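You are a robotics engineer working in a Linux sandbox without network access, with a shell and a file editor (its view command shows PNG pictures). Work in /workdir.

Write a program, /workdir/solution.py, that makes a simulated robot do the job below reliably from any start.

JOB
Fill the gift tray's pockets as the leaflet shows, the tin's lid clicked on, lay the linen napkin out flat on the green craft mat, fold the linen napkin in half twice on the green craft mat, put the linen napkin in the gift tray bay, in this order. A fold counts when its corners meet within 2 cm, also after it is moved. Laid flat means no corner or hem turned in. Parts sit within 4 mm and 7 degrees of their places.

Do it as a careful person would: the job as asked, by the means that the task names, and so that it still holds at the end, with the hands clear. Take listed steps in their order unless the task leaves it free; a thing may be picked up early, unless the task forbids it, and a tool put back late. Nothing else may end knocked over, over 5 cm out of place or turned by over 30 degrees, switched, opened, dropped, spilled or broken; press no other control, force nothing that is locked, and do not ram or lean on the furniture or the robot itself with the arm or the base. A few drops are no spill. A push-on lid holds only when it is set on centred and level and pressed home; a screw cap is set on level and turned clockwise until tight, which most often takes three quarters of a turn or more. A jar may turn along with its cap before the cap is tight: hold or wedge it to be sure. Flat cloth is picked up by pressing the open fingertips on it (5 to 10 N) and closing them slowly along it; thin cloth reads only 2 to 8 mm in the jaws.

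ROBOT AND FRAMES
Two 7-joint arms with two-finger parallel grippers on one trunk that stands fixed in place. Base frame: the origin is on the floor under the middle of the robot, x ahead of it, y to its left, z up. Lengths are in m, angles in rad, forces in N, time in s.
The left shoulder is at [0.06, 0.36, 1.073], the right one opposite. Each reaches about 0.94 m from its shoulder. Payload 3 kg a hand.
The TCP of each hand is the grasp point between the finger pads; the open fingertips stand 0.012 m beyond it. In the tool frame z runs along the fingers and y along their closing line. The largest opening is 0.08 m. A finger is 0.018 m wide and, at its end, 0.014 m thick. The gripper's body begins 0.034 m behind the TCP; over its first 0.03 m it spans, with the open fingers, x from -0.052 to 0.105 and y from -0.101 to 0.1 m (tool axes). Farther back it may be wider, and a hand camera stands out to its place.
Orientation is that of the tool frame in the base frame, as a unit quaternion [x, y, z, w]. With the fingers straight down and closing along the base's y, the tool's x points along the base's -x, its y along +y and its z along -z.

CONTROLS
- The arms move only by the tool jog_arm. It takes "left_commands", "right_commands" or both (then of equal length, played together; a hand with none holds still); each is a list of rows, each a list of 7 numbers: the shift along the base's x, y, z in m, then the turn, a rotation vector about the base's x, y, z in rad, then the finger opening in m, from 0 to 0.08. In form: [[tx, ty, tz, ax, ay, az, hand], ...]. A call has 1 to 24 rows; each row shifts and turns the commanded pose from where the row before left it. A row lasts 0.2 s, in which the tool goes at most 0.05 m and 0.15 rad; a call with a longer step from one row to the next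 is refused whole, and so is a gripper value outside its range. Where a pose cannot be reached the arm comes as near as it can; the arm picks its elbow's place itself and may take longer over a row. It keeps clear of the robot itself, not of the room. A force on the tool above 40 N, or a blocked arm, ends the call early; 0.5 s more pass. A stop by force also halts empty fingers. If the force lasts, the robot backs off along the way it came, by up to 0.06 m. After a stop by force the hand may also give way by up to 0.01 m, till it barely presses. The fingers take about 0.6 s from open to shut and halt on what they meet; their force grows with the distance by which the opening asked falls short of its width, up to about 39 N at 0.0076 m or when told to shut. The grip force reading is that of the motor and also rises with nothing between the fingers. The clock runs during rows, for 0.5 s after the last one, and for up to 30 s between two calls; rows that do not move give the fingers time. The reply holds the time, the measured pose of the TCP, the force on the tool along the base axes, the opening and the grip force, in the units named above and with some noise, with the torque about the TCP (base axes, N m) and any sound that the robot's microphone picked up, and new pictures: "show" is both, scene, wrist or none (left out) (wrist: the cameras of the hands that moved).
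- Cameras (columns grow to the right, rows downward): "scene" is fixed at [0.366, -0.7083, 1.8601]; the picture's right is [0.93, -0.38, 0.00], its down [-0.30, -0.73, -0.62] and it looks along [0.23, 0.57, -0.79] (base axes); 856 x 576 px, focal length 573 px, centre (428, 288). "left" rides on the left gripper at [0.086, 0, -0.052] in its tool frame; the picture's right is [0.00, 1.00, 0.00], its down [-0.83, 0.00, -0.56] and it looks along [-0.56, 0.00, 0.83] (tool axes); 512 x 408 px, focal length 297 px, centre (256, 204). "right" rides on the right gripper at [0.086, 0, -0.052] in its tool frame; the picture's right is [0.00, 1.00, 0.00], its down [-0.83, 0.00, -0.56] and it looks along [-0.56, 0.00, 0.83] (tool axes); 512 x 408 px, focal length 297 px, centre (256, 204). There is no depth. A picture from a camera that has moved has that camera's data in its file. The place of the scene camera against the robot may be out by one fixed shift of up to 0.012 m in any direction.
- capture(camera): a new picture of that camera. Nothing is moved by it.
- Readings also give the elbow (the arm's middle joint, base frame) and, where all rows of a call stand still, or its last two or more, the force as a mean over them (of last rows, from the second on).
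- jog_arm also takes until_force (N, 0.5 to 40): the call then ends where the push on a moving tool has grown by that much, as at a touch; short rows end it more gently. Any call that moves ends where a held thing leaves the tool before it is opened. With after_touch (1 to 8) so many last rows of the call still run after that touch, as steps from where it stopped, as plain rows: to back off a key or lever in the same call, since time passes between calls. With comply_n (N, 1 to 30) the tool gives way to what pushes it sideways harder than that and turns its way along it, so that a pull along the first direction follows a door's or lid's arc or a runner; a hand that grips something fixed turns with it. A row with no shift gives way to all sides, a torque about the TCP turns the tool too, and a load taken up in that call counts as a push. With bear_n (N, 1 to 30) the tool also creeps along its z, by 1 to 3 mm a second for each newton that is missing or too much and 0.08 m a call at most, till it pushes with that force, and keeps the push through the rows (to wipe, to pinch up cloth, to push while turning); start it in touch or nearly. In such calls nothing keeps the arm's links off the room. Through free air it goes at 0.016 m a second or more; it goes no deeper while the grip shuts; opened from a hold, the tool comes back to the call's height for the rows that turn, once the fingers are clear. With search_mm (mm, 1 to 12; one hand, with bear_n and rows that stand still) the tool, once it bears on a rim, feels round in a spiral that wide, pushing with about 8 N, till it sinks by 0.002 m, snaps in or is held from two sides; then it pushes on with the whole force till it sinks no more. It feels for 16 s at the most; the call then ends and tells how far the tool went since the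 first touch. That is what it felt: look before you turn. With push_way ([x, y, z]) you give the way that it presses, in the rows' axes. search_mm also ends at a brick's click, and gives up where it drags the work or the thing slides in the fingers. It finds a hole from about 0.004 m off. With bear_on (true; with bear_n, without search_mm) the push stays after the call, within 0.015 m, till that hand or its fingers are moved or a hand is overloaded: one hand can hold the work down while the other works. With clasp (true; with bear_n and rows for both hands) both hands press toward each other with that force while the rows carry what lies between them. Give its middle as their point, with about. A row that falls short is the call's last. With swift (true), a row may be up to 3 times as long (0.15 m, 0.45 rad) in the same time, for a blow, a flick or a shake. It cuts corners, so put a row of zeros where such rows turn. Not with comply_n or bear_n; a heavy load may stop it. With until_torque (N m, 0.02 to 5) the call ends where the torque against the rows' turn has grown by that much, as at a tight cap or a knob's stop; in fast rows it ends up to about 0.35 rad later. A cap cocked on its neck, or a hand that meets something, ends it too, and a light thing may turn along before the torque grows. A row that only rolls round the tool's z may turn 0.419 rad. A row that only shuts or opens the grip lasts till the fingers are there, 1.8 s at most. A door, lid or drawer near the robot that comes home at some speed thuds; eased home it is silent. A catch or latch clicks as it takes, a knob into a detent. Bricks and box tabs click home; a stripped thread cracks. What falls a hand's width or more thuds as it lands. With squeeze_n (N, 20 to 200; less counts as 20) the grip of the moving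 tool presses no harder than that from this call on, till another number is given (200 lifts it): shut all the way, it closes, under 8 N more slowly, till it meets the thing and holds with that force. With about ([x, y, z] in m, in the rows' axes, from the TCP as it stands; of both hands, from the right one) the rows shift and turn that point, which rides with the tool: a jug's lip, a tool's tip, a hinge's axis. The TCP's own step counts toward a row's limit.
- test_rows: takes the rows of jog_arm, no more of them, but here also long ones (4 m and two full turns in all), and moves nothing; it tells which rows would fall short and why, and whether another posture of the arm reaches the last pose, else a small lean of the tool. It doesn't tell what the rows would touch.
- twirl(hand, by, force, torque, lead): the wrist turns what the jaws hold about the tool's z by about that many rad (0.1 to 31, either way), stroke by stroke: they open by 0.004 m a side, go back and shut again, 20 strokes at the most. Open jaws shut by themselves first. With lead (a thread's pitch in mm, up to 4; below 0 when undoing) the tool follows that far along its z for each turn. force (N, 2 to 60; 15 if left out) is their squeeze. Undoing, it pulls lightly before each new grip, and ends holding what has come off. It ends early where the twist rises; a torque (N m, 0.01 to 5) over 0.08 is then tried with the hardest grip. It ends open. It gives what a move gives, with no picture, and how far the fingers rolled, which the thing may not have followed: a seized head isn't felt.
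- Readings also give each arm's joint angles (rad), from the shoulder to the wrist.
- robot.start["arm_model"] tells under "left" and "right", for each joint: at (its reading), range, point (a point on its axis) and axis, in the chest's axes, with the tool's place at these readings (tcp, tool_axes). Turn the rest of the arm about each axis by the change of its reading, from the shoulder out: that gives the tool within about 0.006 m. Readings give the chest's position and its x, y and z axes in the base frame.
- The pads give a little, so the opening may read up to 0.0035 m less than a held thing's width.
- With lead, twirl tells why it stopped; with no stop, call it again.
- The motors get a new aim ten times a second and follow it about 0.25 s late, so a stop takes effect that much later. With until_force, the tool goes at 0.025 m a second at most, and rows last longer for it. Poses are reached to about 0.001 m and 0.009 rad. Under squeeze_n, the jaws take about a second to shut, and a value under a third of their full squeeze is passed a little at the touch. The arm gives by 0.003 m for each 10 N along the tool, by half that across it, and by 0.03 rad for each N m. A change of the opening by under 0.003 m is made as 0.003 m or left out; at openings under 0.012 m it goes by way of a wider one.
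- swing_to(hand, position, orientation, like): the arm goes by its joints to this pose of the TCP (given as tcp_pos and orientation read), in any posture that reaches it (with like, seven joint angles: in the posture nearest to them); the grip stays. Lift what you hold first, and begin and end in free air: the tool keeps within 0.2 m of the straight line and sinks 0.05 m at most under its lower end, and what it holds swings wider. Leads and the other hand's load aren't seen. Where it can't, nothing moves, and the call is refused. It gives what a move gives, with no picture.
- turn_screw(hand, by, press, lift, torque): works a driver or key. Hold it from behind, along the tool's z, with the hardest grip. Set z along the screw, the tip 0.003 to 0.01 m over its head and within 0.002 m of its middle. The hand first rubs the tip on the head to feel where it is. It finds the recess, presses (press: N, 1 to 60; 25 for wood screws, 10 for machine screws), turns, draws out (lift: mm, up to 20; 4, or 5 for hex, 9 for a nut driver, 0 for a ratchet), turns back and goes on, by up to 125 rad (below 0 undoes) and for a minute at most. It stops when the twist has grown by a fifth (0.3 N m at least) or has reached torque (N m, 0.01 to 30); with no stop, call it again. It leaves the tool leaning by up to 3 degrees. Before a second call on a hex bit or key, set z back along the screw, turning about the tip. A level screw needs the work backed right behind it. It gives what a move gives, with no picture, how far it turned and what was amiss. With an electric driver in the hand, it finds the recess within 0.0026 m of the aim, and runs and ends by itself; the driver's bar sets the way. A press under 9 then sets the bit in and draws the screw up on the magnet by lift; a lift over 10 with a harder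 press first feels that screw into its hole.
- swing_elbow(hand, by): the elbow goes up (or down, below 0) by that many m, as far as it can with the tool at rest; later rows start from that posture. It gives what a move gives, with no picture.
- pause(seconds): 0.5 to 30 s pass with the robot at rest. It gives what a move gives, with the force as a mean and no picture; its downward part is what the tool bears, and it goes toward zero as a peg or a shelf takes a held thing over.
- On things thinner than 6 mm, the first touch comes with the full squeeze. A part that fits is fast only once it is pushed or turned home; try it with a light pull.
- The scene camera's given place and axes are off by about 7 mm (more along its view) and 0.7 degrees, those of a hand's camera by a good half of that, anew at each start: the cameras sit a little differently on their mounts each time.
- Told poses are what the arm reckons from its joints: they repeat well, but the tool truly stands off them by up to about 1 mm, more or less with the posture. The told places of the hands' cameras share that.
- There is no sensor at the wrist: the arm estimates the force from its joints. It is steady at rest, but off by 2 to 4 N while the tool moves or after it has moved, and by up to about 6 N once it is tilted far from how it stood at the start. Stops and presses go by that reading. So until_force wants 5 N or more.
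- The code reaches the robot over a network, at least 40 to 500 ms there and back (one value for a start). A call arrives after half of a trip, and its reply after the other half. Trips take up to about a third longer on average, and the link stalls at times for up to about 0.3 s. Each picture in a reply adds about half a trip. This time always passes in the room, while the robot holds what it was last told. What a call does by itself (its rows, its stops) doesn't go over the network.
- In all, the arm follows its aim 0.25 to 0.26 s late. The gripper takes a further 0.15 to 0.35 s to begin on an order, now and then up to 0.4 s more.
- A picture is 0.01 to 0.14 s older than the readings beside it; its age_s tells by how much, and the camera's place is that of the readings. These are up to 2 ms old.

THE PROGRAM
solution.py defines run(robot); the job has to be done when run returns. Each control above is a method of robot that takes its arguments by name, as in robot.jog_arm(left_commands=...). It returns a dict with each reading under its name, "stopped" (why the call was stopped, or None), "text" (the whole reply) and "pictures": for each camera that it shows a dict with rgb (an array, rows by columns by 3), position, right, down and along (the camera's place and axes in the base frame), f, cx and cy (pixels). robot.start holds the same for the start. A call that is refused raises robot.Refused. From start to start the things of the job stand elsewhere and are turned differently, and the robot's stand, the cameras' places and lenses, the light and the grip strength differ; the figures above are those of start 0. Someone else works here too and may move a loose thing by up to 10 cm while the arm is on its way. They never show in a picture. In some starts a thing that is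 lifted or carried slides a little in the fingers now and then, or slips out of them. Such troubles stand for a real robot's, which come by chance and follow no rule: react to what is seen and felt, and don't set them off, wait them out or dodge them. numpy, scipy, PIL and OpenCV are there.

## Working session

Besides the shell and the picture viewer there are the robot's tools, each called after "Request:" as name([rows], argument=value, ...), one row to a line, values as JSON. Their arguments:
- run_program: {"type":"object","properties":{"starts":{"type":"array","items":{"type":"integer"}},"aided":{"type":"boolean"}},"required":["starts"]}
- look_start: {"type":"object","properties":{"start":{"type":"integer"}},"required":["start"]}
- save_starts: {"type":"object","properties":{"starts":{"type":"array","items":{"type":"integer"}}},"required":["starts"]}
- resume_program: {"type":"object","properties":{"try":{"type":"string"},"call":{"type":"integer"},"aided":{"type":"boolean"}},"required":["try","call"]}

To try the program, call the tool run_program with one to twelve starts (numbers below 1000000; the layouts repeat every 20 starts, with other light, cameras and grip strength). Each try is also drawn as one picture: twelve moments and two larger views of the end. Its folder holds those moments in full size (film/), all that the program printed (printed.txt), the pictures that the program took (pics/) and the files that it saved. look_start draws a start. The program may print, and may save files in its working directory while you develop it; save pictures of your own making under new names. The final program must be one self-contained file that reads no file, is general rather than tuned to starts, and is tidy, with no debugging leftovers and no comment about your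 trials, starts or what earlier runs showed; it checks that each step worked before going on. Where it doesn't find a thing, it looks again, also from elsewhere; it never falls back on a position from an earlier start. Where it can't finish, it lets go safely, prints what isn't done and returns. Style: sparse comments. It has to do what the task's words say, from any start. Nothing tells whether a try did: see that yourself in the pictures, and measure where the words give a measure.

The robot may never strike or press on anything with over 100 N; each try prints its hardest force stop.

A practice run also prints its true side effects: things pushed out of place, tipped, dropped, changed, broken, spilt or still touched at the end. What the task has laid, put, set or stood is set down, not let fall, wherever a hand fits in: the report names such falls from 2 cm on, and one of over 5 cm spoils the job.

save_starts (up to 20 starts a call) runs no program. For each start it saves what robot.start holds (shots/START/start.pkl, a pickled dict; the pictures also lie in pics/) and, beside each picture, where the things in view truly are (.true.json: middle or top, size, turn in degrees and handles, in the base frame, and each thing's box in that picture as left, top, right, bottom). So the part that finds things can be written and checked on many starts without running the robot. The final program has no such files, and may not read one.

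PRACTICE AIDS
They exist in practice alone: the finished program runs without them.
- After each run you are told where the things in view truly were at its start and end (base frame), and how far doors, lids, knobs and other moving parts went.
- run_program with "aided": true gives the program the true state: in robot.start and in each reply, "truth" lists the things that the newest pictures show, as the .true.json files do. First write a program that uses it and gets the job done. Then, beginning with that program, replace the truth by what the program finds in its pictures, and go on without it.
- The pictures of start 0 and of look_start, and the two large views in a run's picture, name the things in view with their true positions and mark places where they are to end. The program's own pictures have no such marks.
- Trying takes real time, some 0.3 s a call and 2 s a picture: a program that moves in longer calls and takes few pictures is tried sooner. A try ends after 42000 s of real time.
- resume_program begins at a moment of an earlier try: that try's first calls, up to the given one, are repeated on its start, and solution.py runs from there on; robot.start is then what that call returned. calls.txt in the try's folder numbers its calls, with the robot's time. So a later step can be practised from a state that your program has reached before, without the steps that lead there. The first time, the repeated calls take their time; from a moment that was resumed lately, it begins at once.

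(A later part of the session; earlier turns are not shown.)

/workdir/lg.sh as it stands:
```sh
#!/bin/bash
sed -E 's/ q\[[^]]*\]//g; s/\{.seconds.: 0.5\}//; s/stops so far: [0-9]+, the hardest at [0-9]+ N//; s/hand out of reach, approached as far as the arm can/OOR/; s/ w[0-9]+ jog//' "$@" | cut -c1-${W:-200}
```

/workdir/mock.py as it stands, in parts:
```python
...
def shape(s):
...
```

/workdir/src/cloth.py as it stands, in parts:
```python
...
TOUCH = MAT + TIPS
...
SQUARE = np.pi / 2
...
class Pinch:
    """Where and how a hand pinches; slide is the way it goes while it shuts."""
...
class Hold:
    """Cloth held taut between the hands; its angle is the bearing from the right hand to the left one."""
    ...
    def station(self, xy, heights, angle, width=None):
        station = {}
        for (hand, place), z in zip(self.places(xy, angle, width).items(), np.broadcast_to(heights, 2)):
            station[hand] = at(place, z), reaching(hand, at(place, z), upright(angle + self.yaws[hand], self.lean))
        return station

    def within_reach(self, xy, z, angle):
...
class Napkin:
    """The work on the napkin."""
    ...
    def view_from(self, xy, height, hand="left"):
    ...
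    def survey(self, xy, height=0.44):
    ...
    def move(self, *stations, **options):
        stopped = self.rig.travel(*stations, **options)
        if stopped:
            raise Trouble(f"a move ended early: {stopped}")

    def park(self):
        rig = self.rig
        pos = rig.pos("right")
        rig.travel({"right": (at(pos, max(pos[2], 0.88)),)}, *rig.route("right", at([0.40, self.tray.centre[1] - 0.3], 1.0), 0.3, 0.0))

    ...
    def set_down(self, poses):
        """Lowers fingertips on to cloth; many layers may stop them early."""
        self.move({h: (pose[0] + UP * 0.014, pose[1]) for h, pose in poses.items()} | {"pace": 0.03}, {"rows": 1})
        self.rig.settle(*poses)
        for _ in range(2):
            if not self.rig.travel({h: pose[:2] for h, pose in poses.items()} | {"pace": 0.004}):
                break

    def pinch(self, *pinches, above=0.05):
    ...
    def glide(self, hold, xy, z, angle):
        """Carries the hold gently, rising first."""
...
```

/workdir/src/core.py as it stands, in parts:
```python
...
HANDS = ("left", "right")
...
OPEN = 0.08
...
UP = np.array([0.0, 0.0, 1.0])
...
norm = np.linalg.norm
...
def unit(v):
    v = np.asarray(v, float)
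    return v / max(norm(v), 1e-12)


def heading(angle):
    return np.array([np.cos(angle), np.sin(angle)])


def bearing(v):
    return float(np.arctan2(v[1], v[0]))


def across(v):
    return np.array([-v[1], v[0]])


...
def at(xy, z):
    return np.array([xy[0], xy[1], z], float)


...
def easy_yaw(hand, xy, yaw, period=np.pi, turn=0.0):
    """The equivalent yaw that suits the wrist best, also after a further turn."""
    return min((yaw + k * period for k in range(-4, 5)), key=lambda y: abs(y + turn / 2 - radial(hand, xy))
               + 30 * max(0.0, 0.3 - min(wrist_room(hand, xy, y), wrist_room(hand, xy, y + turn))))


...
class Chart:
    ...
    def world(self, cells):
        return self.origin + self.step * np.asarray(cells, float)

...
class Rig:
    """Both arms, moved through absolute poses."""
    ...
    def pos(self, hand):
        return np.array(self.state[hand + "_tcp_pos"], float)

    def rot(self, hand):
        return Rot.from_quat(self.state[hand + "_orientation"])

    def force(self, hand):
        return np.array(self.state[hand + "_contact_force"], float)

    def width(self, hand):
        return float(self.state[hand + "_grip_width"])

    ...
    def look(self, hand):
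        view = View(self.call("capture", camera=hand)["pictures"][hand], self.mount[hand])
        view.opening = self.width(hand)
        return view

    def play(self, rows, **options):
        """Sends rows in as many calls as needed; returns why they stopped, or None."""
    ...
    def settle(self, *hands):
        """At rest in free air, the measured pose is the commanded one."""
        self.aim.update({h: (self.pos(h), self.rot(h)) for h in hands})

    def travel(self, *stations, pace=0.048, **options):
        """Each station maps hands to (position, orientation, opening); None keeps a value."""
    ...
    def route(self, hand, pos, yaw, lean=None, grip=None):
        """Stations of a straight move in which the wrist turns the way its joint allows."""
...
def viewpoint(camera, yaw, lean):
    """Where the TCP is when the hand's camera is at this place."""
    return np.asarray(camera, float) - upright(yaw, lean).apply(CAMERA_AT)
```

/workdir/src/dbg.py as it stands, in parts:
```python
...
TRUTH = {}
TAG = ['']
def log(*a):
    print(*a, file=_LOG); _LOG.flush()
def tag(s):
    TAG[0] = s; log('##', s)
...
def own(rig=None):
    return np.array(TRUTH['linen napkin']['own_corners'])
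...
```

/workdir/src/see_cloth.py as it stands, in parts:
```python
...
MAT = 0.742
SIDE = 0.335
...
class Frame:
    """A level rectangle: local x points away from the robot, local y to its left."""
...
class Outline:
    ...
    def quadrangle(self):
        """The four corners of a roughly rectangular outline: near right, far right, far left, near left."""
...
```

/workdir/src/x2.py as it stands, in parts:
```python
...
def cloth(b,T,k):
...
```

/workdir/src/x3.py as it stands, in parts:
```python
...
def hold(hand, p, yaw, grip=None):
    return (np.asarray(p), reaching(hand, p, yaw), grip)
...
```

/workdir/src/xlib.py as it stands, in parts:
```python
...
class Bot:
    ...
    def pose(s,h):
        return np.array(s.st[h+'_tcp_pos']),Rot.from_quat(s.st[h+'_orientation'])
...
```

```bash
cd /workdir; ls runs | tail -5; ls runs/012_start9; sed -n 38,50p runs/012_start9/calls.txt | cut -c1-150; grep -n "^4[0-6] \|flat\|outline\|mat " runs/012_start9/log.txt | ./lg.sh | head -30; cat mont.py
cat > src/xlib2.py <<'EOF'
import os
V = dict(bite=0.05, over=0.004, taut=0.0, short=0.0, twist=-70, rounds=6)
RUN = int(os.path.basename(os.getcwd())[:3]) if os.path.basename(os.getcwd())[:3].isdigit() else 0
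def status():
    print(TRUTH['linen napkin']['lies_open'], end=' ')
def gaps():
    c = own(); print(np.int32(sorted([1000 * norm(c[i] - c[j]) for i in range(4) for j in range(i)])).tolist(), 'top', round(TRUTH['linen napkin']['top_z'] - MAT, 3), end=' ')
class One(Hold):
    def __init__(self, rig, angle):
        self.angle, self.width, self.lean, self.yaws = angle, 0.0, 0.0, {'left': rig.yaw('left') - angle}
def setup(robot, M):
    rig = Rig(robot); M = np.array(M)
    nap = Napkin(rig, Frame(M + [-0.12, -0.48], 0, (0.113, 0.152))); nap.mat = Frame(M, 0, (0.265, 0.29))
    nap.place = Frame([max(M[0] - 0.253, 0.335), M[1] - 0.278], 0, (0, 0))
    return rig, nap
def watch(rig, target, azimuth=60, dist=0.33, pitch=25, hand='right'):
    """aim a camera at target, looking along azimuth and pitch degrees down"""
    yaw, lean = np.radians(azimuth), np.radians(90 - pitch - 34)
    cam = np.asarray(target) - dist * np.r_[heading(yaw) * np.cos(np.radians(pitch)), -np.sin(np.radians(pitch))]
    rig.travel(*rig.route(hand, viewpoint(cam, yaw, lean), yaw, lean, OPEN))
def guarded(f):
    def run(robot):
        try: f(robot)
        except Trouble as e: log('TROUBLE', e); print(TAG[0], str(e)[:80])
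        except Exception: log(traceback.format_exc()); print(traceback.format_exc()[-400:])
    return run
EOF
cat > src/x11.py <<'EOF'
def drape(nap, hold, crease, way, angle, bite, thick, side=None):
    rig = nap.rig; hang = SIDE / 2 - bite / 2; end = crease - way * bite / 2
    path = [(-hang - 0.05, hang + 0.03), (-hang - 0.005, hang - 0.02), (-0.075, 0.075), (-0.025, 0.03), (0, thick + 0.004)]
    path = [(hold.within_reach(end + way * d, TOUCH + z, angle), TOUCH + z, angle) for d, z in path]
    nap.glide(hold, *path[0])
    for h in HANDS: rig.look(h)
    nap.move(*(hold.station(*p) for p in path[1:]), pace=0.03)
    for h in HANDS: rig.look(h)
    hs = list(hold.yaws)
    rig.travel({h: (rig.aim[h][0] + at(way * 0.012, 0.002), None, 0.03) for h in hs} | {'rows': 4})
    for h in HANDS: rig.look(h)
    rig.travel({h: (rig.aim[h][0] + at(way * 0.04, 0.012),) for h in hs} | {'pace': 0.015}, {h: (rig.aim[h][0] + at(way * 0.04, 0.1),) for h in hs})
@guarded
def run(robot):
    rig, nap = setup(robot, (0.585, 0.35)); X = heading(0)
    tag('o'); shape = nap.survey(nap.place.world([0.17, 0.17])); q = shape.quadrangle(); status(); gaps()
    tag('F1'); r, l = (q[0] + q[1]) / 2, (q[2] + q[3]) / 2; line = unit(l - r); bite = 0.06
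    nap.pinch(Pinch('left', l - line * 0.012, easy_yaw('left', l, bearing(-line), 2 * np.pi), bite), Pinch('right', r + line * 0.012, easy_yaw('right', r, bearing(line), 2 * np.pi), bite))
    drape(nap, Hold(rig), nap.place.world([0.03, 0.19]), -X, SQUARE, bite, 0.003)
    nap.park(); tag('o1'); shape = nap.survey(nap.place.world([0.11, 0.19]), 0.4); print('F1', end=' '); gaps(); print('call', rig.ncall)
    q = shape.quadrangle(); mid = q.mean(0); line = unit(q[2] + q[3] - q[0] - q[1]); bite = 0.078
    tag('F2'); watch(rig, at(mid, 0.82), 80, 0.42, 25)
    nap.pinch(Pinch('left', mid, easy_yaw('left', mid, bearing(line) - SQUARE), bite, floor=MAT + 0.001)); print('w', rig.width('left'))
    drape(nap, One(rig, bearing(line) - SQUARE), mid + [0, -0.06], -heading(SQUARE), 0.0, bite, 0.006)
    tag('o2'); shape = nap.survey(mid + [0, 0.02], 0.3); rig.look('right'); print('F2', end=' '); gaps(); print('call', rig.ncall)
EOF
cat > b.sh <<'EOF'
#!/bin/bash
cd /workdir/src; cat core.py see_cloth.py cloth.py dbg.py xlib2.py $1.py > ../solution.py; python3 -m py_compile ../solution.py
EOF
chmod +x b.sh; ./b.sh x11
```

```text
012_start4
012_start5
012_start6
012_start7
012_start9
calls.txt
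film
film.png
log.txt
pics
pics.jsonl
printed.txt
solution.py
38 74.3 s jog_arm
39 75.9 s jog_arm
40 77.5 s jog_arm
41 80.1 s jog_arm
42 81.8 s jog_arm
43 86.4 s jog_arm
44 89.2 s jog_arm
45 89.5 s capture
46 92.9 s jog_arm
47 96.2 s jog_arm
48 98.3 s jog_arm
49 99.9 s jog_arm
50 102.1 s jog_arm
7:mat [0.5895 0.348 ] 0.0 [0.2625 0.288 ] origin [0.379 0.072]
11:outline 0.209 [([0.655, -0.061], 119, [0.02, 0.06], 6.0), ([0.616, -0.124], 109, [0.04, 0.04], 2.9), ([0.699, -0.168], 72, [0.02, 0.02], 4.7)]
12:flat? [0.184  0.1395 0.1918 0.1491] 0.05101818667143384 0.20941914909992476
25:outline 0.405 [([0.502, 0.255], 78, [0.08, 0.08], 1.5)]
41:outline 0.345 [([0.644, 0.268], 79, [0.3, 0.06], 1.2)]
53:40 t77.5  L [0.6741, 0.3822, 0.7557] F[1.1, -1.3, 4.1] g0.002 42.0N R [0.6742, 0.1032, 0.7573] F[-0.8, -0.1, 3.8] g0.0023 9.0N
54:41 t80.1  L [0.7027, 0.3821, 0.7553] F[-1.0, 0.1, 6.2] g0.0497 0.0N R [0.7028, 0.1034, 0.7571] F[-1.6, -0.5, 4.3] g0.0497 0.4N
55:42 t81.8  L [0.7018, 0.3831, 0.8544] F[0.4, 0.7, -0.8] g0.0499 0.0N R [0.7024, 0.1037, 0.8567] F[0.3, -0.2, -0.6] g0.0497 0.0N
56:43 t86.4  R [0.4004, -0.4287, 1.0008] F[0.0, -0.1, 0.9] g0.0497 0.1N
58:44 t89.2  L [0.5447, 0.2626, 1.1029] F[2.1, -0.4, 0.1] g0.08 0.0N
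59:45 pic left [[0.726, 0.399, 0.743], [0.7, 0.088, 0.743], [0.376, 0.085, 0.743], [0.398, 0.418, 0.748]] 0.95 0.758
60:outline 0.968 [([0.38, 0.082], 91, [0.34, 0.34], 0.1), ([0.702, 0.075], 85, [0.34, 0.04], 0.7), ([0.729, 0.397], 88, [0.34, 0.37], 0.1), ([0.401, 0.416], 92, [0.37, 0.27], 0.1)]
61:flat? [0.3353 0.3279 0.3228 0.3356] 0.0067871044474304846 0.9681171603844989
64:46 t92.9  L [0.4284, 0.4039, 0.8019] F[0.3, -1.6, 1.0] g0.0499 0.1N
76:outline 0.254 [([0.574, 0.46], 88, [0.19, 0.16], 0.0), ([0.73, 0.386], 91, [0.12, 0.18], 0.4)]
79:outline 0.228 [([0.59, 0.077], 89, [0.19, 0.12], 0.6), ([0.43, 0.159], 93, [0.15, 0.19], 0.7)]
91:outline 0.506 [([0.449, 0.15], 99, [0.19, 0.17], 0.5), ([0.595, 0.087], 90, [0.17, 0.36], 0.1), ([0.551, 0.46], 96, [0.08, 0.36], 0.4)]
104:outline 0.156 [([0.482, 0.209], 109, [0.03, 0.03], 3.3), ([0.502, 0.181], 86, [0.04, 0.05], 0.8), ([0.58, 0.395], 116, [0.05, 0.13], 3.9), ([0.487, 0.313], 90, [0.14, 0.03], 1.0)]
107:outline 0.192 [([0.482, 0.208], 102, [0.04, 0.03], 2.3), ([0.502, 0.18], 85, [0.04, 0.05], 0.9), ([0.58, 0.395], 115, [0.06, 0.13], 3.8), ([0.487, 0.313], 88, [0.13, 0.03], 1.0)]
119:outline 0.245 [([0.461, 0.15], 90, [0.05, 0.13], 0.4), ([0.643, 0.224], 112, [0.09, 0.04], 3.5), ([0.555, 0.377], 87, [0.11, 0.17], 0.3)]
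139:outline 0.237 [([0.523, -0.171], 80, [0.11, 0.05], 1.3), ([0.547, -0.1], 90, [0.05, 0.08], 0.6), ([0.554, -0.089], 58, [0.07, 0.09], 5.8), ([0.541, -0.001], 88, [0.09, 0.23], 0.2), ([0.344, -0.03]
import sys,cv2,numpy as np
def mont(files,out,cols=3,scale=1.0,labels=None):
    ims=[cv2.imread(f) if isinstance(f,str) else f for f in files]
    h=max(i.shape[0] for i in ims); w=max(i.shape[1] for i in ims)
    T=[]
    for k,i in enumerate(ims):
        t=np.zeros((h,w,3),np.uint8); t[:i.shape[0],:i.shape[1]]=i
        t=cv2.resize(t,None,fx=scale,fy=scale,interpolation=cv2.INTER_AREA if scale<1 else cv2.INTER_CUBIC)
        lab=labels[k] if labels else (files[k].split('/')[-1][:-4] if isinstance(files[k],str) else str(k))
        cv2.putText(t,lab,(4,14),0,0.45,(0,255,255),1); T.append(t)
    while len(T)%cols: T.append(np.zeros_like(T[0]))
    cv2.imwrite(out,np.vstack([np.hstack(T[i:i+cols]) for i in range(0,len(T),cols)]))
if __name__=='__main__':
    mont(sys.argv[4:],sys.argv[1],int(sys.argv[2]),float(sys.argv[3]))
```

Request:
resume_program(try="012_start9", call=45, aided=true)

```text
start 9: the program ran to its end; ended at 158 s after 42 calls; force stops 0; side effects: none; picture: runs/013_start9/film.png
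truly, at the start (base frame, m): votive cup middle [0.63, -0.471, 0.757], turned 68.0 degrees; candle tin middle [0.646, -0.353, 0.76], turned 168.0 degrees; sealed scent vial middle [0.698, -0.198, 0.771], turned -1.0 degrees; matchbox middle [0.352, -0.392, 0.758], turned 131.0 degrees; votive candle middle [0.627, -0.232, 0.765], turned -11.0 degrees; tin lid middle [0.474, -0.409, 0.746], turned 142.0 degrees; linen napkin middle [0.676, -0.064, 0.762], its own corners [[0.632, -0.162, 0.745], [0.74, -0.106, 0.741], [0.739, -0.085, 0.75], [0.579, 0.001, 0.756]], 22% lying open; green craft mat top [0.585, 0.35, 0.742], turned -90.0 degrees; gift tray bay top [0.465, -0.093, 0.745], turned -90.0 degrees; wooden gift tray middle [0.465, -0.13, 0.754], turned -90.0 degrees; gift set leaflet middle [0.826, -0.31, 0.883], turned -90.0 degrees
truly, at the end (base frame, m): votive cup middle [0.63, -0.471, 0.757], turned 68.0 degrees; candle tin middle [0.646, -0.353, 0.76], turned 168.0 degrees; sealed scent vial middle [0.698, -0.198, 0.771], turned -1.0 degrees; matchbox middle [0.352, -0.392, 0.758], turned 131.0 degrees; votive candle middle [0.627, -0.232, 0.765], turned -11.0 degrees; tin lid middle [0.474, -0.409, 0.746], turned 142.0 degrees; linen napkin middle [0.461, 0.283, 0.749], its own corners [[0.533, 0.375, 0.743], [0.516, 0.35, 0.743], [0.496, 0.382, 0.743], [0.514, 0.386, 0.743]], 26% lying open; green craft mat top [0.585, 0.35, 0.742], turned -90.0 degrees; gift tray bay top [0.465, -0.093, 0.745], turned -90.0 degrees; wooden gift tray middle [0.465, -0.13, 0.754], turned -90.0 degrees
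0.95 [312, 324, 328, 333, 447, 470] top 0.016 F1 [14, 21, 320, 334, 335, 349] top 0.024 call 23
w 0.0023
F2 [18, 21, 30, 36, 37, 37] top 0.035 call 42
```

```bash
cd /workdir; python3 tools.py '013*' all 5 0.75; ./lg.sh runs/013_start9/log.txt | cut -c1-170
```

```text
## o
1 t90.8  L [0.5018, 0.243, 1.1035] F[0.6, -1.4, 0.8] g0.08 0.1N
2 pic left [[0.726, 0.399, 0.743], [0.7, 0.088, 0.743], [0.376, 0.085, 0.743], [0.398, 0.418, 0.748]] 0.95 0.758
outline 0.972 [([0.38, 0.081], 91, [0.34, 0.35], 0.1), ([0.701, 0.072], 83, [0.05, 0.01], 5.0), ([0.401, 0.415], 92, [0.32, 0.26], 0.1)]
3 t92.5  L [0.5434, 0.2427, 1.1333] F[0.9, -0.7, -1.1] g0.08 0.0N
4 pic left [[0.726, 0.399, 0.743], [0.7, 0.088, 0.743], [0.376, 0.085, 0.743], [0.398, 0.418, 0.748]] 0.95 0.758
outline 0.968 [([0.38, 0.082], 91, [0.34, 0.34], 0.1), ([0.703, 0.075], 84, [0.34, 0.04], 0.8), ([0.729, 0.396], 88, [0.35, 0.37], 0.1), ([0.401, 0.415], 92, [0.37, 0.29]
## F1
5 t95.8  L [0.5618, 0.3918, 0.8035] F[0.6, 0.0, 1.5] g0.0599 0.1N
6 t99.7  R [0.5394, 0.0874, 0.803] F[0.3, 0.3, 0.4] g0.0595 0.0N
7 t101.9  L [0.5611, 0.3925, 0.7671] F[1.8, 0.2, 0.0] g0.0599 0.1N R [0.5393, 0.0873, 0.7664] F[0.9, 0.1, 0.2] g0.0595 0.1N
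8 t103.5  L [0.5618, 0.3924, 0.7555] F[-0.8, -1.5, 7.1] g0.0601 0.7N R [0.5407, 0.0893, 0.7559] F[0.3, -0.9, 5.3] g0.0595 0.1N
9 t106.3  L [0.5622, 0.3927, 0.7555] F[0.8, -0.6, 4.2] g0.002 40.4N R [0.5404, 0.0894, 0.7559] F[1.4, 0.5, 3.7] g0.0022 10.7N
10 t107.8  L [0.5624, 0.3928, 0.7853] F[-0.4, 0.0, -0.7] g0.002 40.4N R [0.5398, 0.0899, 0.7861] F[-0.3, 0.1, -0.8] g0.0022 10.2N
11 t110.8  L [0.5829, 0.4142, 0.9212] F[0.3, 0.9, -1.9] g0.002 40.9N R [0.5826, 0.1111, 0.9219] F[-0.9, 0.7, -0.4] g0.0022 10.3N
12 pic left [[0.58, 0.436, 0.759], [0.59, 0.105, 0.762], [0.596, 0.087, 0.775], [0.576, 0.421, 0.759]] 0.12 0.925
13 pic right [[0.581, 0.436, 0.759], [0.59, 0.105, 0.762], [0.596, 0.087, 0.775], [0.576, 0.421, 0.759]] 0.12 0.925
14 t114.8  L [0.395, 0.414, 0.7607] F[-0.4, 0.1, 0.5] g0.002 40.9N R [0.3944, 0.1099, 0.7604] F[0.3, 0.1, 0.1] g0.0022 10.5N
15 pic left [[0.545, 0.436, 0.743], [0.541, 0.102, 0.743], [0.528, 0.088, 0.744], [0.54, 0.422, 0.743]] 0.5 0.767
16 pic right [[0.545, 0.436, 0.743], [0.541, 0.102, 0.743], [0.528, 0.088, 0.744], [0.54, 0.422, 0.743]] 0.5 0.767
17 t117.2  L [0.3833, 0.4135, 0.7625] F[0.9, -0.8, -0.3] g0.03 0.1N R [0.3829, 0.1103, 0.7629] F[0.8, -0.2, -0.5] g0.0302 0.1N
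18 pic left [[0.545, 0.434, 0.743], [0.534, 0.1, 0.744], [0.52, 0.085, 0.744], [0.54, 0.42, 0.743]] 0.52 0.766
19 pic right [[0.545, 0.434, 0.743], [0.534, 0.1, 0.744], [0.52, 0.085, 0.744], [0.54, 0.42, 0.743]] 0.52 0.766
20 t123.3  L [0.3437, 0.4135, 0.8629] F[1.1, -1.1, -1.2] g0.03 0.2N R [0.3426, 0.11, 0.8621] F[0.0, -0.4, -0.5] g0.0302 0.0N
21 t126.7  R [0.3992, -0.4297, 1.0002] F[-0.4, 0.9, 0.1] g0.0302 0.1N
## o1
22 t129.5  L [0.4477, 0.261, 1.0643] F[0.0, -0.7, 0.4] g0.0796 0.1N
23 pic left [[0.545, 0.434, 0.743], [0.534, 0.1, 0.744], [0.519, 0.085, 0.744], [0.54, 0.42, 0.743]] 0.52 0.766
outline 0.506 [([0.373, 0.094], 88, [0.25, 0.17], 0.2), ([0.548, 0.431], 90, [0.32, 0.18], 0.1), ([0.38, 0.429], 86, [0.18, 0.32], 0.1)]
## F2
24 t132.5  R [0.4162, -0.0183, 0.9974] F[-1.4, -0.5, -1.2] g0.08 0.1N
25 t134.5  L [0.466, 0.2583, 0.8043] F[-0.5, -0.4, 1.1] g0.0796 0.1N
26 t135.9  L [0.4658, 0.2581, 0.7682] F[-1.0, -1.4, 0.8] g0.0796 0.0N
27 t138.1  L [0.4667, 0.2579, 0.7559] F[-0.4, 0.0, 5.8] g0.0768 0.8N
28 t141.6  L [0.4667, 0.2579, 0.7561] F[-0.7, 0.8, 3.4] g0.0023 42.3N
29 t143.0  L [0.4666, 0.2573, 0.7861] F[0.2, 0.0, -0.9] g0.0023 41.7N
30 t146.2  L [0.4667, 0.4153, 0.9126] F[-0.8, -1.5, -0.2] g0.0023 42.2N
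31 pic left [[0.529, 0.408, 0.743], [0.497, 0.389, 0.769], [0.508, 0.39, 0.743], [0.515, 0.396, 0.744]] 0.09 0.93
32 pic right [[0.529, 0.408, 0.743], [0.497, 0.389, 0.769], [0.508, 0.39, 0.743], [0.516, 0.397, 0.744]] 0.09 0.93
33 t150.1  L [0.4659, 0.2378, 0.7637] F[-1.1, -0.7, -0.3] g0.0023 41.8N
34 pic left [[0.528, 0.4, 0.743], [0.517, 0.357, 0.743], [0.499, 0.388, 0.743], [0.518, 0.393, 0.743]] 0.24 0.779
35 pic right [[0.528, 0.4, 0.743], [0.517, 0.357, 0.743], [0.499, 0.388, 0.743], [0.518, 0.393, 0.743]] 0.24 0.779
36 t152.6  L [0.4661, 0.2256, 0.7655] F[-1.1, -0.6, -0.1] g0.0304 0.1N
37 pic left [[0.527, 0.401, 0.743], [0.517, 0.356, 0.743], [0.499, 0.388, 0.743], [0.518, 0.394, 0.743]] 0.25 0.782
38 pic right [[0.527, 0.401, 0.743], [0.517, 0.356, 0.743], [0.499, 0.388, 0.743], [0.518, 0.394, 0.743]] 0.25 0.782
39 t155.3  L [0.4662, 0.1853, 0.8658] F[0.8, -0.2, 0.0] g0.0304 0.1N
## o2
40 t156.7  L [0.4832, 0.2747, 0.9641] F[0.0, -1.3, -0.1] g0.0798 0.0N
41 pic left [[0.533, 0.375, 0.743], [0.516, 0.35, 0.743], [0.496, 0.382, 0.743], [0.514, 0.386, 0.743]] 0.26 0.777
outline 0.266 [([0.559, 0.204], 89, [0.09, 0.19], 0.2), ([0.535, 0.371], 106, [0.18, 0.02], 3.2), ([0.513, 0.383], 110, [0.02, 0.16], 5.0), ([0.369, 0.36], 90, [0.16, 0.1
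42 pic right [[0.533, 0.375, 0.743], [0.516, 0.35, 0.743], [0.496, 0.382, 0.743], [0.514, 0.386, 0.743]] 0.26 0.777
```

View /workdir/v/a.png

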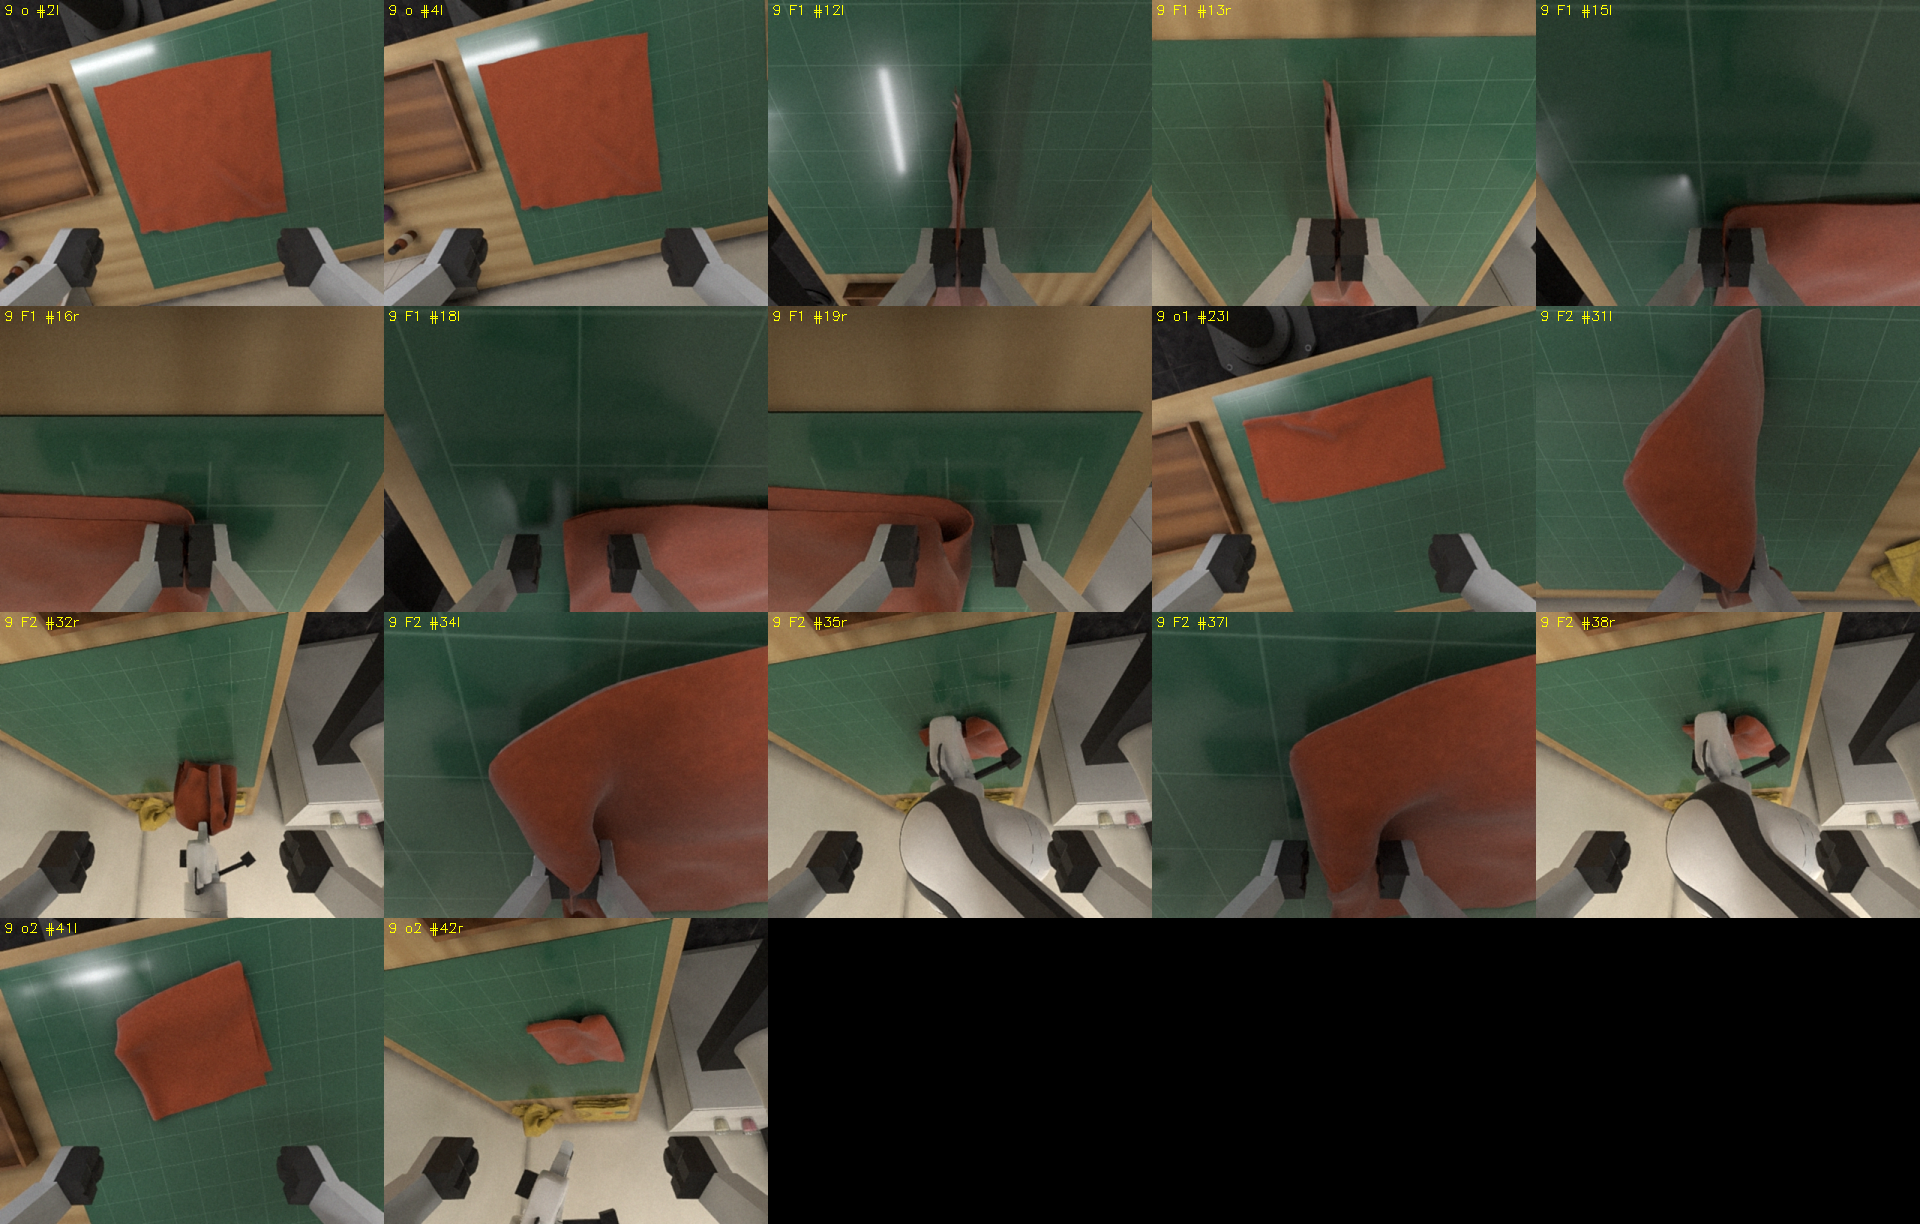

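```bash
cd /workdir; cat > src/x12.py <<'EOF'
@guarded
def run(robot):
    rig, nap = setup(robot, (0.585, 0.35)); X = heading(0)
    rig.look('left'); first = True
    trials = [(0.06, 0.0, 0.007), (0.06, 0.0015, 0.007), (0.06, 0.0, 0.004), (0.06, 0.0015, 0.004)] if RUN % 2 == 0 else [(0.045, 0.0, 0.007), (0.045, 0.0015, 0.007), (0.06, 0.003, 0.007), (0.06, -0.001, 0.007)]
    for k, (bite, depth, step) in enumerate(trials):
        c = own()[:, :2]; r, l = (c[1] + c[2]) / 2, (c[0] + c[3]) / 2; line = unit(l - r); e = -across(line); r, l = r + e * 0.006 * (k - 1), l + e * 0.006 * (k - 1)
        P = [Pinch('left', l - line * 0.012, easy_yaw('left', l, bearing(-line), 2 * np.pi), bite, floor=MAT - depth), Pinch('right', r + line * 0.012, easy_yaw('right', r, bearing(line), 2 * np.pi), bite, floor=MAT - depth)]
        if first:
            routes = [rig.route(p.hand, p.pose[0] + UP * 0.03, p.yaw, p.pose[2], p.opening) for p in P]
            for s in routes: nap.move(*s)
            first = False
        else:
            rig.travel({p.hand: (p.pose[0] + UP * 0.014, p.pose[1], p.opening) for p in P})
        nap.set_down({p.hand: p.pose for p in P}); F = [round(rig.force(h)[2], 1) for h in HANDS]; Z = [round(rig.pos(h)[2] - TOUCH, 4) for h in HANDS]
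        tilt = [round(float(rig.rot(h).apply([0, 1, 0])[2]), 4) for h in HANDS]
        openings = [*np.arange(bite - step, 0.012, -step), 0.0, 0.0]
        rig.play({p.hand: [[0, 0, 0, 0, 0, 0.02 * (-1) ** i, o] for i, o in enumerate(openings)] for p in P})
        rig.look('right'); d = own()[:, :2] - c
        openings = [*np.linspace(0.014, bite, 6), bite]
        rig.play({h: [[0, 0, 0, 0, 0, 0.02 * (-1) ** i, o] for i, o in enumerate(openings)] for h in HANDS}); rig.grip.update(dict.fromkeys(HANDS, bite))
        rig.travel({h: (rig.pos(h) + UP * 0.014,) for h in HANDS}); rig.look('right'); d2 = own()[:, :2] - c
        print(bite, depth, step, F, Z, tilt, 'L', np.int32(1e3 * d[[3, 0]] @ e), 'R', np.int32(1e3 * d[[2, 1]] @ e), 'after', np.int32(1e3 * d2[[3, 0, 2, 1]] @ e), TRUTH['linen napkin']['top_z'])
EOF
./b.sh x12
```

```text
(no output)
```

Request:
resume_program(try="012_start9", call=45, aided=true)

```text
start 9: the program ran to its end; ended at 145 s after 34 calls; force stops 0; side effects: none; picture: runs/014_start9/film.png
truly, at the start (base frame, m): votive cup middle [0.63, -0.471, 0.757], turned 68.0 degrees; candle tin middle [0.646, -0.353, 0.76], turned 168.0 degrees; sealed scent vial middle [0.698, -0.198, 0.771], turned -1.0 degrees; matchbox middle [0.352, -0.392, 0.758], turned 131.0 degrees; votive candle middle [0.627, -0.232, 0.765], turned -11.0 degrees; tin lid middle [0.474, -0.409, 0.746], turned 142.0 degrees; linen napkin middle [0.676, -0.064, 0.762], its own corners [[0.632, -0.162, 0.745], [0.74, -0.106, 0.741], [0.739, -0.085, 0.75], [0.579, 0.001, 0.756]], 22% lying open; green craft mat top [0.585, 0.35, 0.742], turned -90.0 degrees; gift tray bay top [0.465, -0.093, 0.745], turned -90.0 degrees; wooden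 gift tray middle [0.465, -0.13, 0.754], turned -90.0 degrees; gift set leaflet middle [0.826, -0.31, 0.883], turned -90.0 degrees
truly, at the end (base frame, m): votive cup middle [0.63, -0.471, 0.757], turned 68.0 degrees; candle tin middle [0.646, -0.353, 0.76], turned 168.0 degrees; sealed scent vial middle [0.698, -0.198, 0.771], turned -1.0 degrees; matchbox middle [0.352, -0.392, 0.758], turned 131.0 degrees; votive candle middle [0.627, -0.232, 0.765], turned -11.0 degrees; tin lid middle [0.474, -0.409, 0.746], turned 142.0 degrees; linen napkin middle [0.556, 0.243, 0.745], its own corners [[0.717, 0.406, 0.743], [0.698, 0.078, 0.744], [0.422, 0.073, 0.743], [0.417, 0.406, 0.748]], 88% lying open; green craft mat top [0.585, 0.35, 0.742], turned -90.0 degrees; gift tray bay top [0.465, -0.093, 0.745], turned -90.0 degrees; wooden gift tray middle [0.465, -0.13, 0.754], turned -90.0 degrees; folded yellow t-shirt middle [0.46, 0.757, 0.75], turned -91.0 degrees; folded yellow t-shirt middle [0.461, 0.765, 0.771], turned -89.0 degrees; rumpled yellow t-shirt middle [0.731, 0.787, 0.772], its own corners (two of the hem, then the upper outer ends) [[0.67, 0.785, 0.742], [0.719, 0.777, 0.742], [0.763, 0.687, 0.741], [0.683, 0.862, 0.743]], the middle of its top edge [0.827, 0.776, 0.742], 21% lying open
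0.06 0.0 0.007 [np.float64(4.1), np.float64(4.1)] [np.float64(0.0016), np.float64(0.0019)] [0.0001, -0.0016] L [ 16 -20] R [ 25 -21] after [-2 -4  0 -1] 0.752
0.06 0.0015 0.007 [np.float64(8.0), np.float64(8.5)] [np.float64(0.0014), np.float64(0.002)] [0.0001, 0.0001] L [ 29 -34] R [ 28 -21] after [  9 -13   2   6] 0.757
0.06 0.0 0.004 [np.float64(6.6), np.float64(4.1)] [np.float64(0.0015), np.float64(0.0017)] [0.0014, -0.0015] L [ 13 -17] R [ 79 -27] after [12  7 47 -3] 0.76
0.06 0.0015 0.004 [np.float64(9.2), np.float64(8.8)] [np.float64(0.0015), np.float64(0.002)] [-0.0, -0.0014] L [ -1 -22] R [  0 -18] after [ 0  1 -4 -2] 0.76
```

Request:
resume_program(try="012_start9", call=45, aided=true)

```text
start 9: the program ran to its end; ended at 140 s after 34 calls; force stops 0; side effects: none; picture: runs/015_start9/film.png
truly, at the start (base frame, m): votive cup middle [0.63, -0.471, 0.757], turned 68.0 degrees; candle tin middle [0.646, -0.353, 0.76], turned 168.0 degrees; sealed scent vial middle [0.698, -0.198, 0.771], turned -1.0 degrees; matchbox middle [0.352, -0.392, 0.758], turned 131.0 degrees; votive candle middle [0.627, -0.232, 0.765], turned -11.0 degrees; tin lid middle [0.474, -0.409, 0.746], turned 142.0 degrees; linen napkin middle [0.676, -0.064, 0.762], its own corners [[0.632, -0.162, 0.745], [0.74, -0.106, 0.741], [0.739, -0.085, 0.75], [0.579, 0.001, 0.756]], 22% lying open; green craft mat top [0.585, 0.35, 0.742], turned -90.0 degrees; gift tray bay top [0.465, -0.093, 0.745], turned -90.0 degrees; wooden gift tray middle [0.465, -0.13, 0.754], turned -90.0 degrees; gift set leaflet middle [0.826, -0.31, 0.883], turned -90.0 degrees
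truly, at the end (base frame, m): votive cup middle [0.63, -0.471, 0.757], turned 68.0 degrees; candle tin middle [0.646, -0.353, 0.76], turned 168.0 degrees; sealed scent vial middle [0.698, -0.198, 0.771], turned -1.0 degrees; matchbox middle [0.352, -0.392, 0.758], turned 131.0 degrees; votive candle middle [0.627, -0.232, 0.765], turned -11.0 degrees; tin lid middle [0.474, -0.409, 0.746], turned 142.0 degrees; linen napkin middle [0.553, 0.248, 0.744], its own corners [[0.707, 0.416, 0.743], [0.709, 0.086, 0.744], [0.383, 0.087, 0.743], [0.407, 0.416, 0.748]], 95% lying open; green craft mat top [0.585, 0.35, 0.742], turned -90.0 degrees; gift tray bay top [0.465, -0.093, 0.745], turned -90.0 degrees; wooden gift tray middle [0.465, -0.13, 0.754], turned -90.0 degrees; folded yellow t-shirt middle [0.461, 0.765, 0.771], turned -89.0 degrees; rumpled yellow t-shirt middle [0.731, 0.787, 0.772], its own corners (two of the hem, then the upper outer ends) [[0.67, 0.785, 0.742], [0.719, 0.777, 0.742], [0.763, 0.687, 0.741], [0.683, 0.862, 0.743]], the middle of its top edge [0.827, 0.776, 0.742], 21% lying open
0.045 0.0 0.007 [np.float64(9.7), np.float64(7.5)] [np.float64(0.0016), np.float64(0.0018)] [0.0016, -0.0015] L [ 18 -18] R [ 24 -37] after [  1  -6   6 -22] 0.759
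0.045 0.0015 0.007 [np.float64(7.5), np.float64(8.3)] [np.float64(0.0016), np.float64(0.0021)] [-0.0001, 0.0015] L [ 15 -17] R [22  6] after [0 2 2 7] 0.76
0.06 0.003 0.007 [np.float64(11.0), np.float64(8.9)] [np.float64(0.0014), np.float64(0.0017)] [-0.0001, 0.0001] L [ 25 -12] R [27 -5] after [ 9  4 -1 20] 0.756
0.06 -0.001 0.007 [np.float64(3.9), np.float64(2.7)] [np.float64(0.0015), np.float64(0.0021)] [-0.0012, 0.0001] L [ 19 -35] R [ 25 -20] after [ -1 -20   0   3] 0.758
```

```bash
cd /workdir; ls -l --time-style=full-iso runs/01[45]*/log.txt runs/01[45]*/solution.py; for r in runs/01[45]*; do grep -o " t[0-9.]* w[0-9]*" $r/log.txt | tr '\n' ' '; echo; done
```

```text
-rw-r--r-- 1 agent agent  6504 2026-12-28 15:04:43.411281921 +0000 runs/014_start9/log.txt
-rw-r--r-- 1 agent agent 47437 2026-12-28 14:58:16.422740231 +0000 runs/014_start9/solution.py
-rw-r--r-- 1 agent agent  6520 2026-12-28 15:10:46.279299268 +0000 runs/015_start9/log.txt
-rw-r--r-- 1 agent agent 47437 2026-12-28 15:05:17.709965597 +0000 runs/015_start9/solution.py
 t93.3 w13  t97.5 w24  t99.4 w31  t101.0 w43  t103.5 w73  t107.0 w114  t108.0 w122  t109.5 w126  t110.7 w131  t112.3 w139  t114.7 w159  t117.9 w187  t118.9 w193  t120.3 w196  t121.6 w199  t123.2 w209  t126.6 w234  t129.7 w260  t130.7 w267  t132.8 w280  t134.8 w285  t136.4 w295  t139.8 w335  t142.9 w373  t144.1 w385 
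 t93.3 w13  t96.7 w24  t98.7 w32  t100.2 w43  t102.2 w69  t105.3 w112  t106.3 w122  t107.8 w132  t109.0 w135  t110.6 w144  t113.1 w164  t116.2 w188  t117.2 w195  t119.2 w203  t120.4 w209  t122.0 w220  t124.4 w238  t127.6 w263  t128.6 w269  t130.1 w273  t131.3 w276  t132.9 w282  t135.3 w298  t138.4 w320  t139.4 w326 
```

```bash
cd /workdir; python3 tools.py '014*,015*' all 6 0.62
```

```text
(no output)
```

View /workdir/v/a.png

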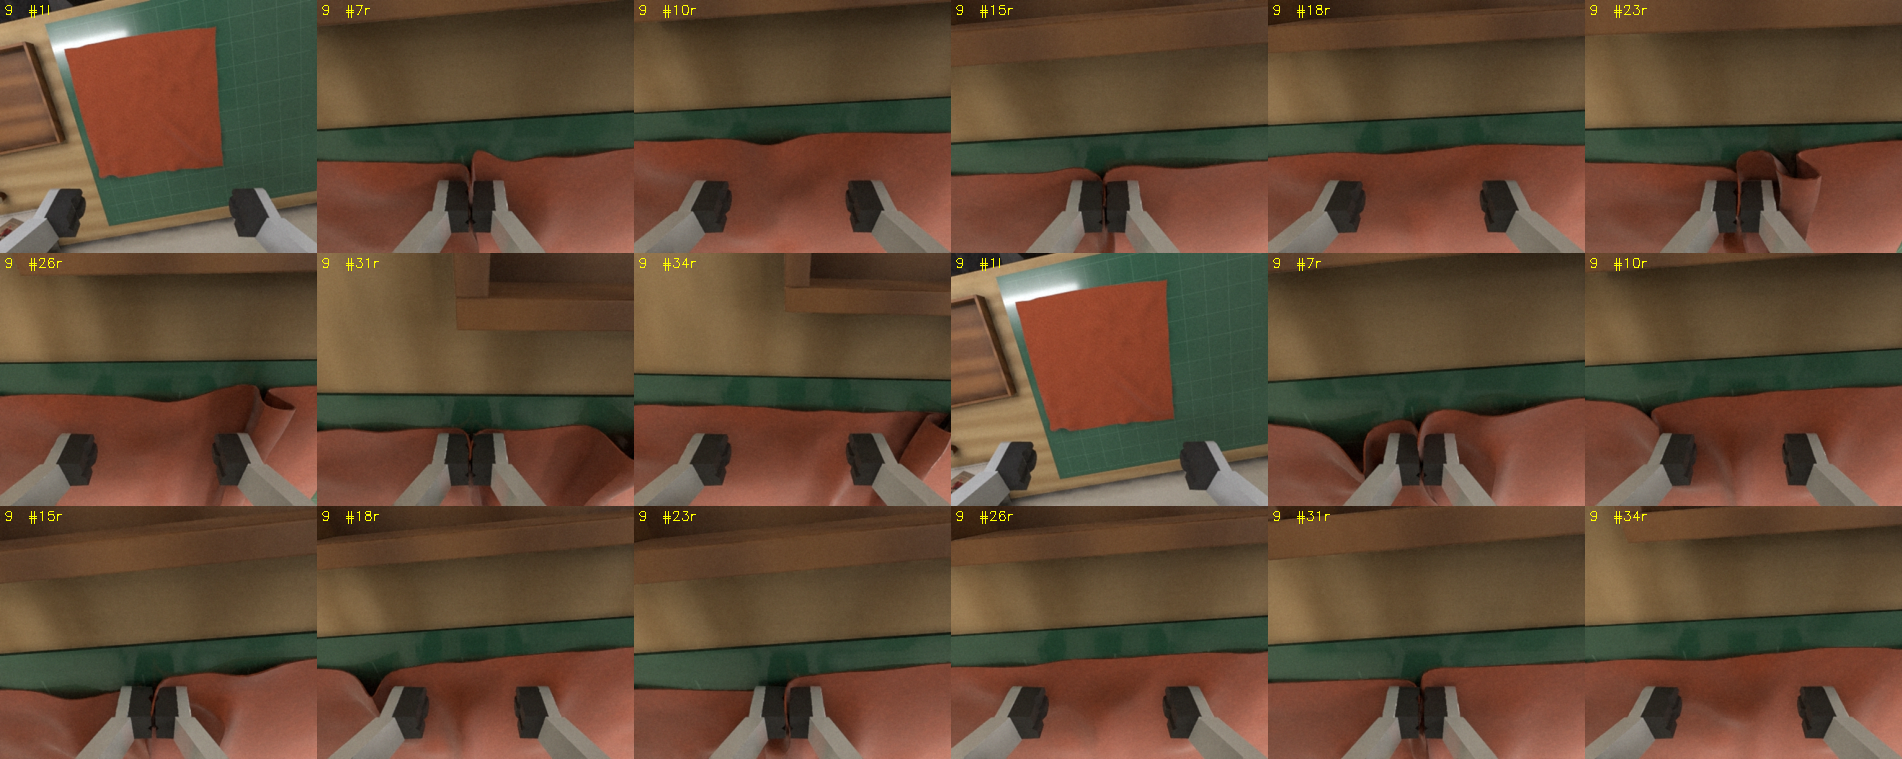

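```bash
cd /workdir; cat > src/x13.py <<'EOF'
def closing(mode, bite):
    Z = [0, 0, 0, 0, 0, 0]
    if mode == 'fast': return [Z + [0.0]], {}
    if mode == 'squeeze': return [Z + [0.0]], {'squeeze_n': 200}
    if mode == 'rows': return [[0, 0, 0.0002 * (-1) ** i, 0, 0, 0, o] for i, o in enumerate(np.linspace(bite, 0.012, 5)[1:])] + [Z + [0.0]], {}
def quick(nap, P, mode, lift=True):
    rig = nap.rig; bite = P[0].opening
    rig.travel({p.hand: (p.pose[0] + UP * 0.014, p.pose[1], p.opening) for p in P}, {'rows': 1}); rig.settle(*[p.hand for p in P])
    rows, opts = closing(mode, bite)
    R = {}
    for p in P:
        d = p.pose[0] - rig.pos(p.hand); w = (p.pose[1] * rig.rot(p.hand).inv()).as_rotvec()
        R[p.hand] = [[*(d * t), *(w * t), bite] for t in (0.55, 0.3, 0.15)] + [[0, 0, 0, 0, 0, 0, bite]] + rows + ([[0, 0, 0.015, 0, 0, 0, 0]] * 2 if lift else [])
        rig.grip[p.hand] = 0.0
    rig.play(R, **opts)
def above(nap, P):
    for p in P: nap.move(*nap.rig.route(p.hand, p.pose[0] + UP * 0.04, p.yaw, p.pose[2], p.opening))
def cycles(rig, nap):
    rig.look('left')
    for k, mode in enumerate(['fast', 'rows', 'fast', 'rows', 'fast', 'rows', 'squeeze', 'squeeze']):
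        bite = 0.05; c = own()[:, :2]; r, l = (c[1] + c[2]) / 2, (c[0] + c[3]) / 2; line = unit(l - r); e = -across(line); r, l = r + e * 0.004 * (k - 3), l + e * 0.004 * (k - 3)
        P = [Pinch('left', l - line * 0.012, easy_yaw('left', l, bearing(-line), 2 * np.pi), bite), Pinch('right', r + line * 0.012, easy_yaw('right', r, bearing(line), 2 * np.pi), bite)]
        if k == 0: above(nap, P)
        quick(nap, P, mode, False); W = [rig.width(h) for h in HANDS]
        rig.look('right'); d = own()[:, :2] - c
        rig.play({h: [[0, 0, 0, 0, 0, 0, bite], [0, 0, 0.014, 0, 0, 0, bite]] for h in HANDS}); rig.grip.update(dict.fromkeys(HANDS, bite))
        rig.look('left'); d2 = own()[:, :2] - c
        print(mode, W, 'L', np.int32(1e3 * d[[3, 0]] @ e), 'R', np.int32(1e3 * d[[2, 1]] @ e), 'after', np.int32(1e3 * d2[[3, 0, 2, 1]] @ e))
def drag(nap, xy, shift, yaw, opening=0.06, hand='left'):
    rig = nap.rig; p = Pinch(hand, xy, easy_yaw(hand, xy, yaw), opening); above(nap, [p]); a, b = p.pose[0], p.pose[0] + at(shift, 0)
    rig.travel({hand: (a + UP * 0.006,), 'pace': 0.02}, {hand: (a,), 'pace': 0.003}, {hand: (b,), 'pace': 0.015}, {'rows': 1}, {hand: (b + UP * 0.05,), 'pace': 0.025})
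def lays(rig, nap):
    X = heading(0); rig.look('left'); c = own()[:, :2]; bite = 0.05
    line = unit(c[3] - c[2]); e = across(line); far = [c[3] - e * 0.328, c[2] - e * 0.322]
    P = [Pinch(h, t + e * (0.008 + bite / 2) + s * line * 0.008, easy_yaw(h, t, bearing(s * line), 2 * np.pi), bite) for h, t, s in (('left', far[0], -1), ('right', far[1], 1))]
    above(nap, P); quick(nap, P, 'rows'); print([rig.width(h) for h in HANDS]); hold = Hold(rig); hang = SIDE - bite - 0.008
    end = nap.place.world([0.06, 0.19]); tag('L')
    path = [(end - X * d, TOUCH + z, SQUARE) for d, z in [(-hang - 0.06, hang + 0.04), (-hang - 0.01, hang - 0.03), (-0.16, 0.13), (-0.035, 0.03), (0, 0.008)]]
    nap.glide(hold, *path[0]); [rig.look(h) for h in HANDS]
    nap.move(*(hold.station(*p) for p in path[1:]), pace=0.035); [rig.look(h) for h in HANDS]
    rig.travel({h: (rig.aim[h][0] + at(-X * 0.012, 0.002), None, 0.04) for h in HANDS} | {'rows': 3}); [rig.look(h) for h in HANDS]
    rig.travel({h: (rig.aim[h][0] + at(-X * 0.06, 0.004),) for h in HANDS} | {'pace': 0.02}, {h: (rig.aim[h][0] + at(-X * 0.06, 0.1),) for h in HANDS})
    nap.park(); tag('o'); nap.view_from(nap.place.world([0.17, 0.19]), 0.42); status(); gaps(); print(rig.ncall)
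    c = own()[:, :2]; f = c[np.argsort(c[:, 0])[2:]]; drag(nap, f.mean(0) - X * 0.02, X * 0.07, 0.0, 0.07)
    tag('o'); nap.view_from(own()[:, :2].mean(0), 0.42); status(); gaps(); print(rig.ncall)
    c = own()[:, :2]; t = c[np.argmin(c[:, 0] + c[:, 1])]; w = unit(t - c.mean(0)); drag(nap, t - w * 0.035, w * 0.07, bearing(w), 0.02)
    tag('o'); nap.view_from(own()[:, :2].mean(0), 0.42); status(); gaps(); print(rig.ncall)
@guarded
def run(robot):
    rig, nap = setup(robot, (0.585, 0.35))
    (cycles if RUN % 2 == 0 else lays)(rig, nap)
EOF
./b.sh x13
```

```text
(no output)
```

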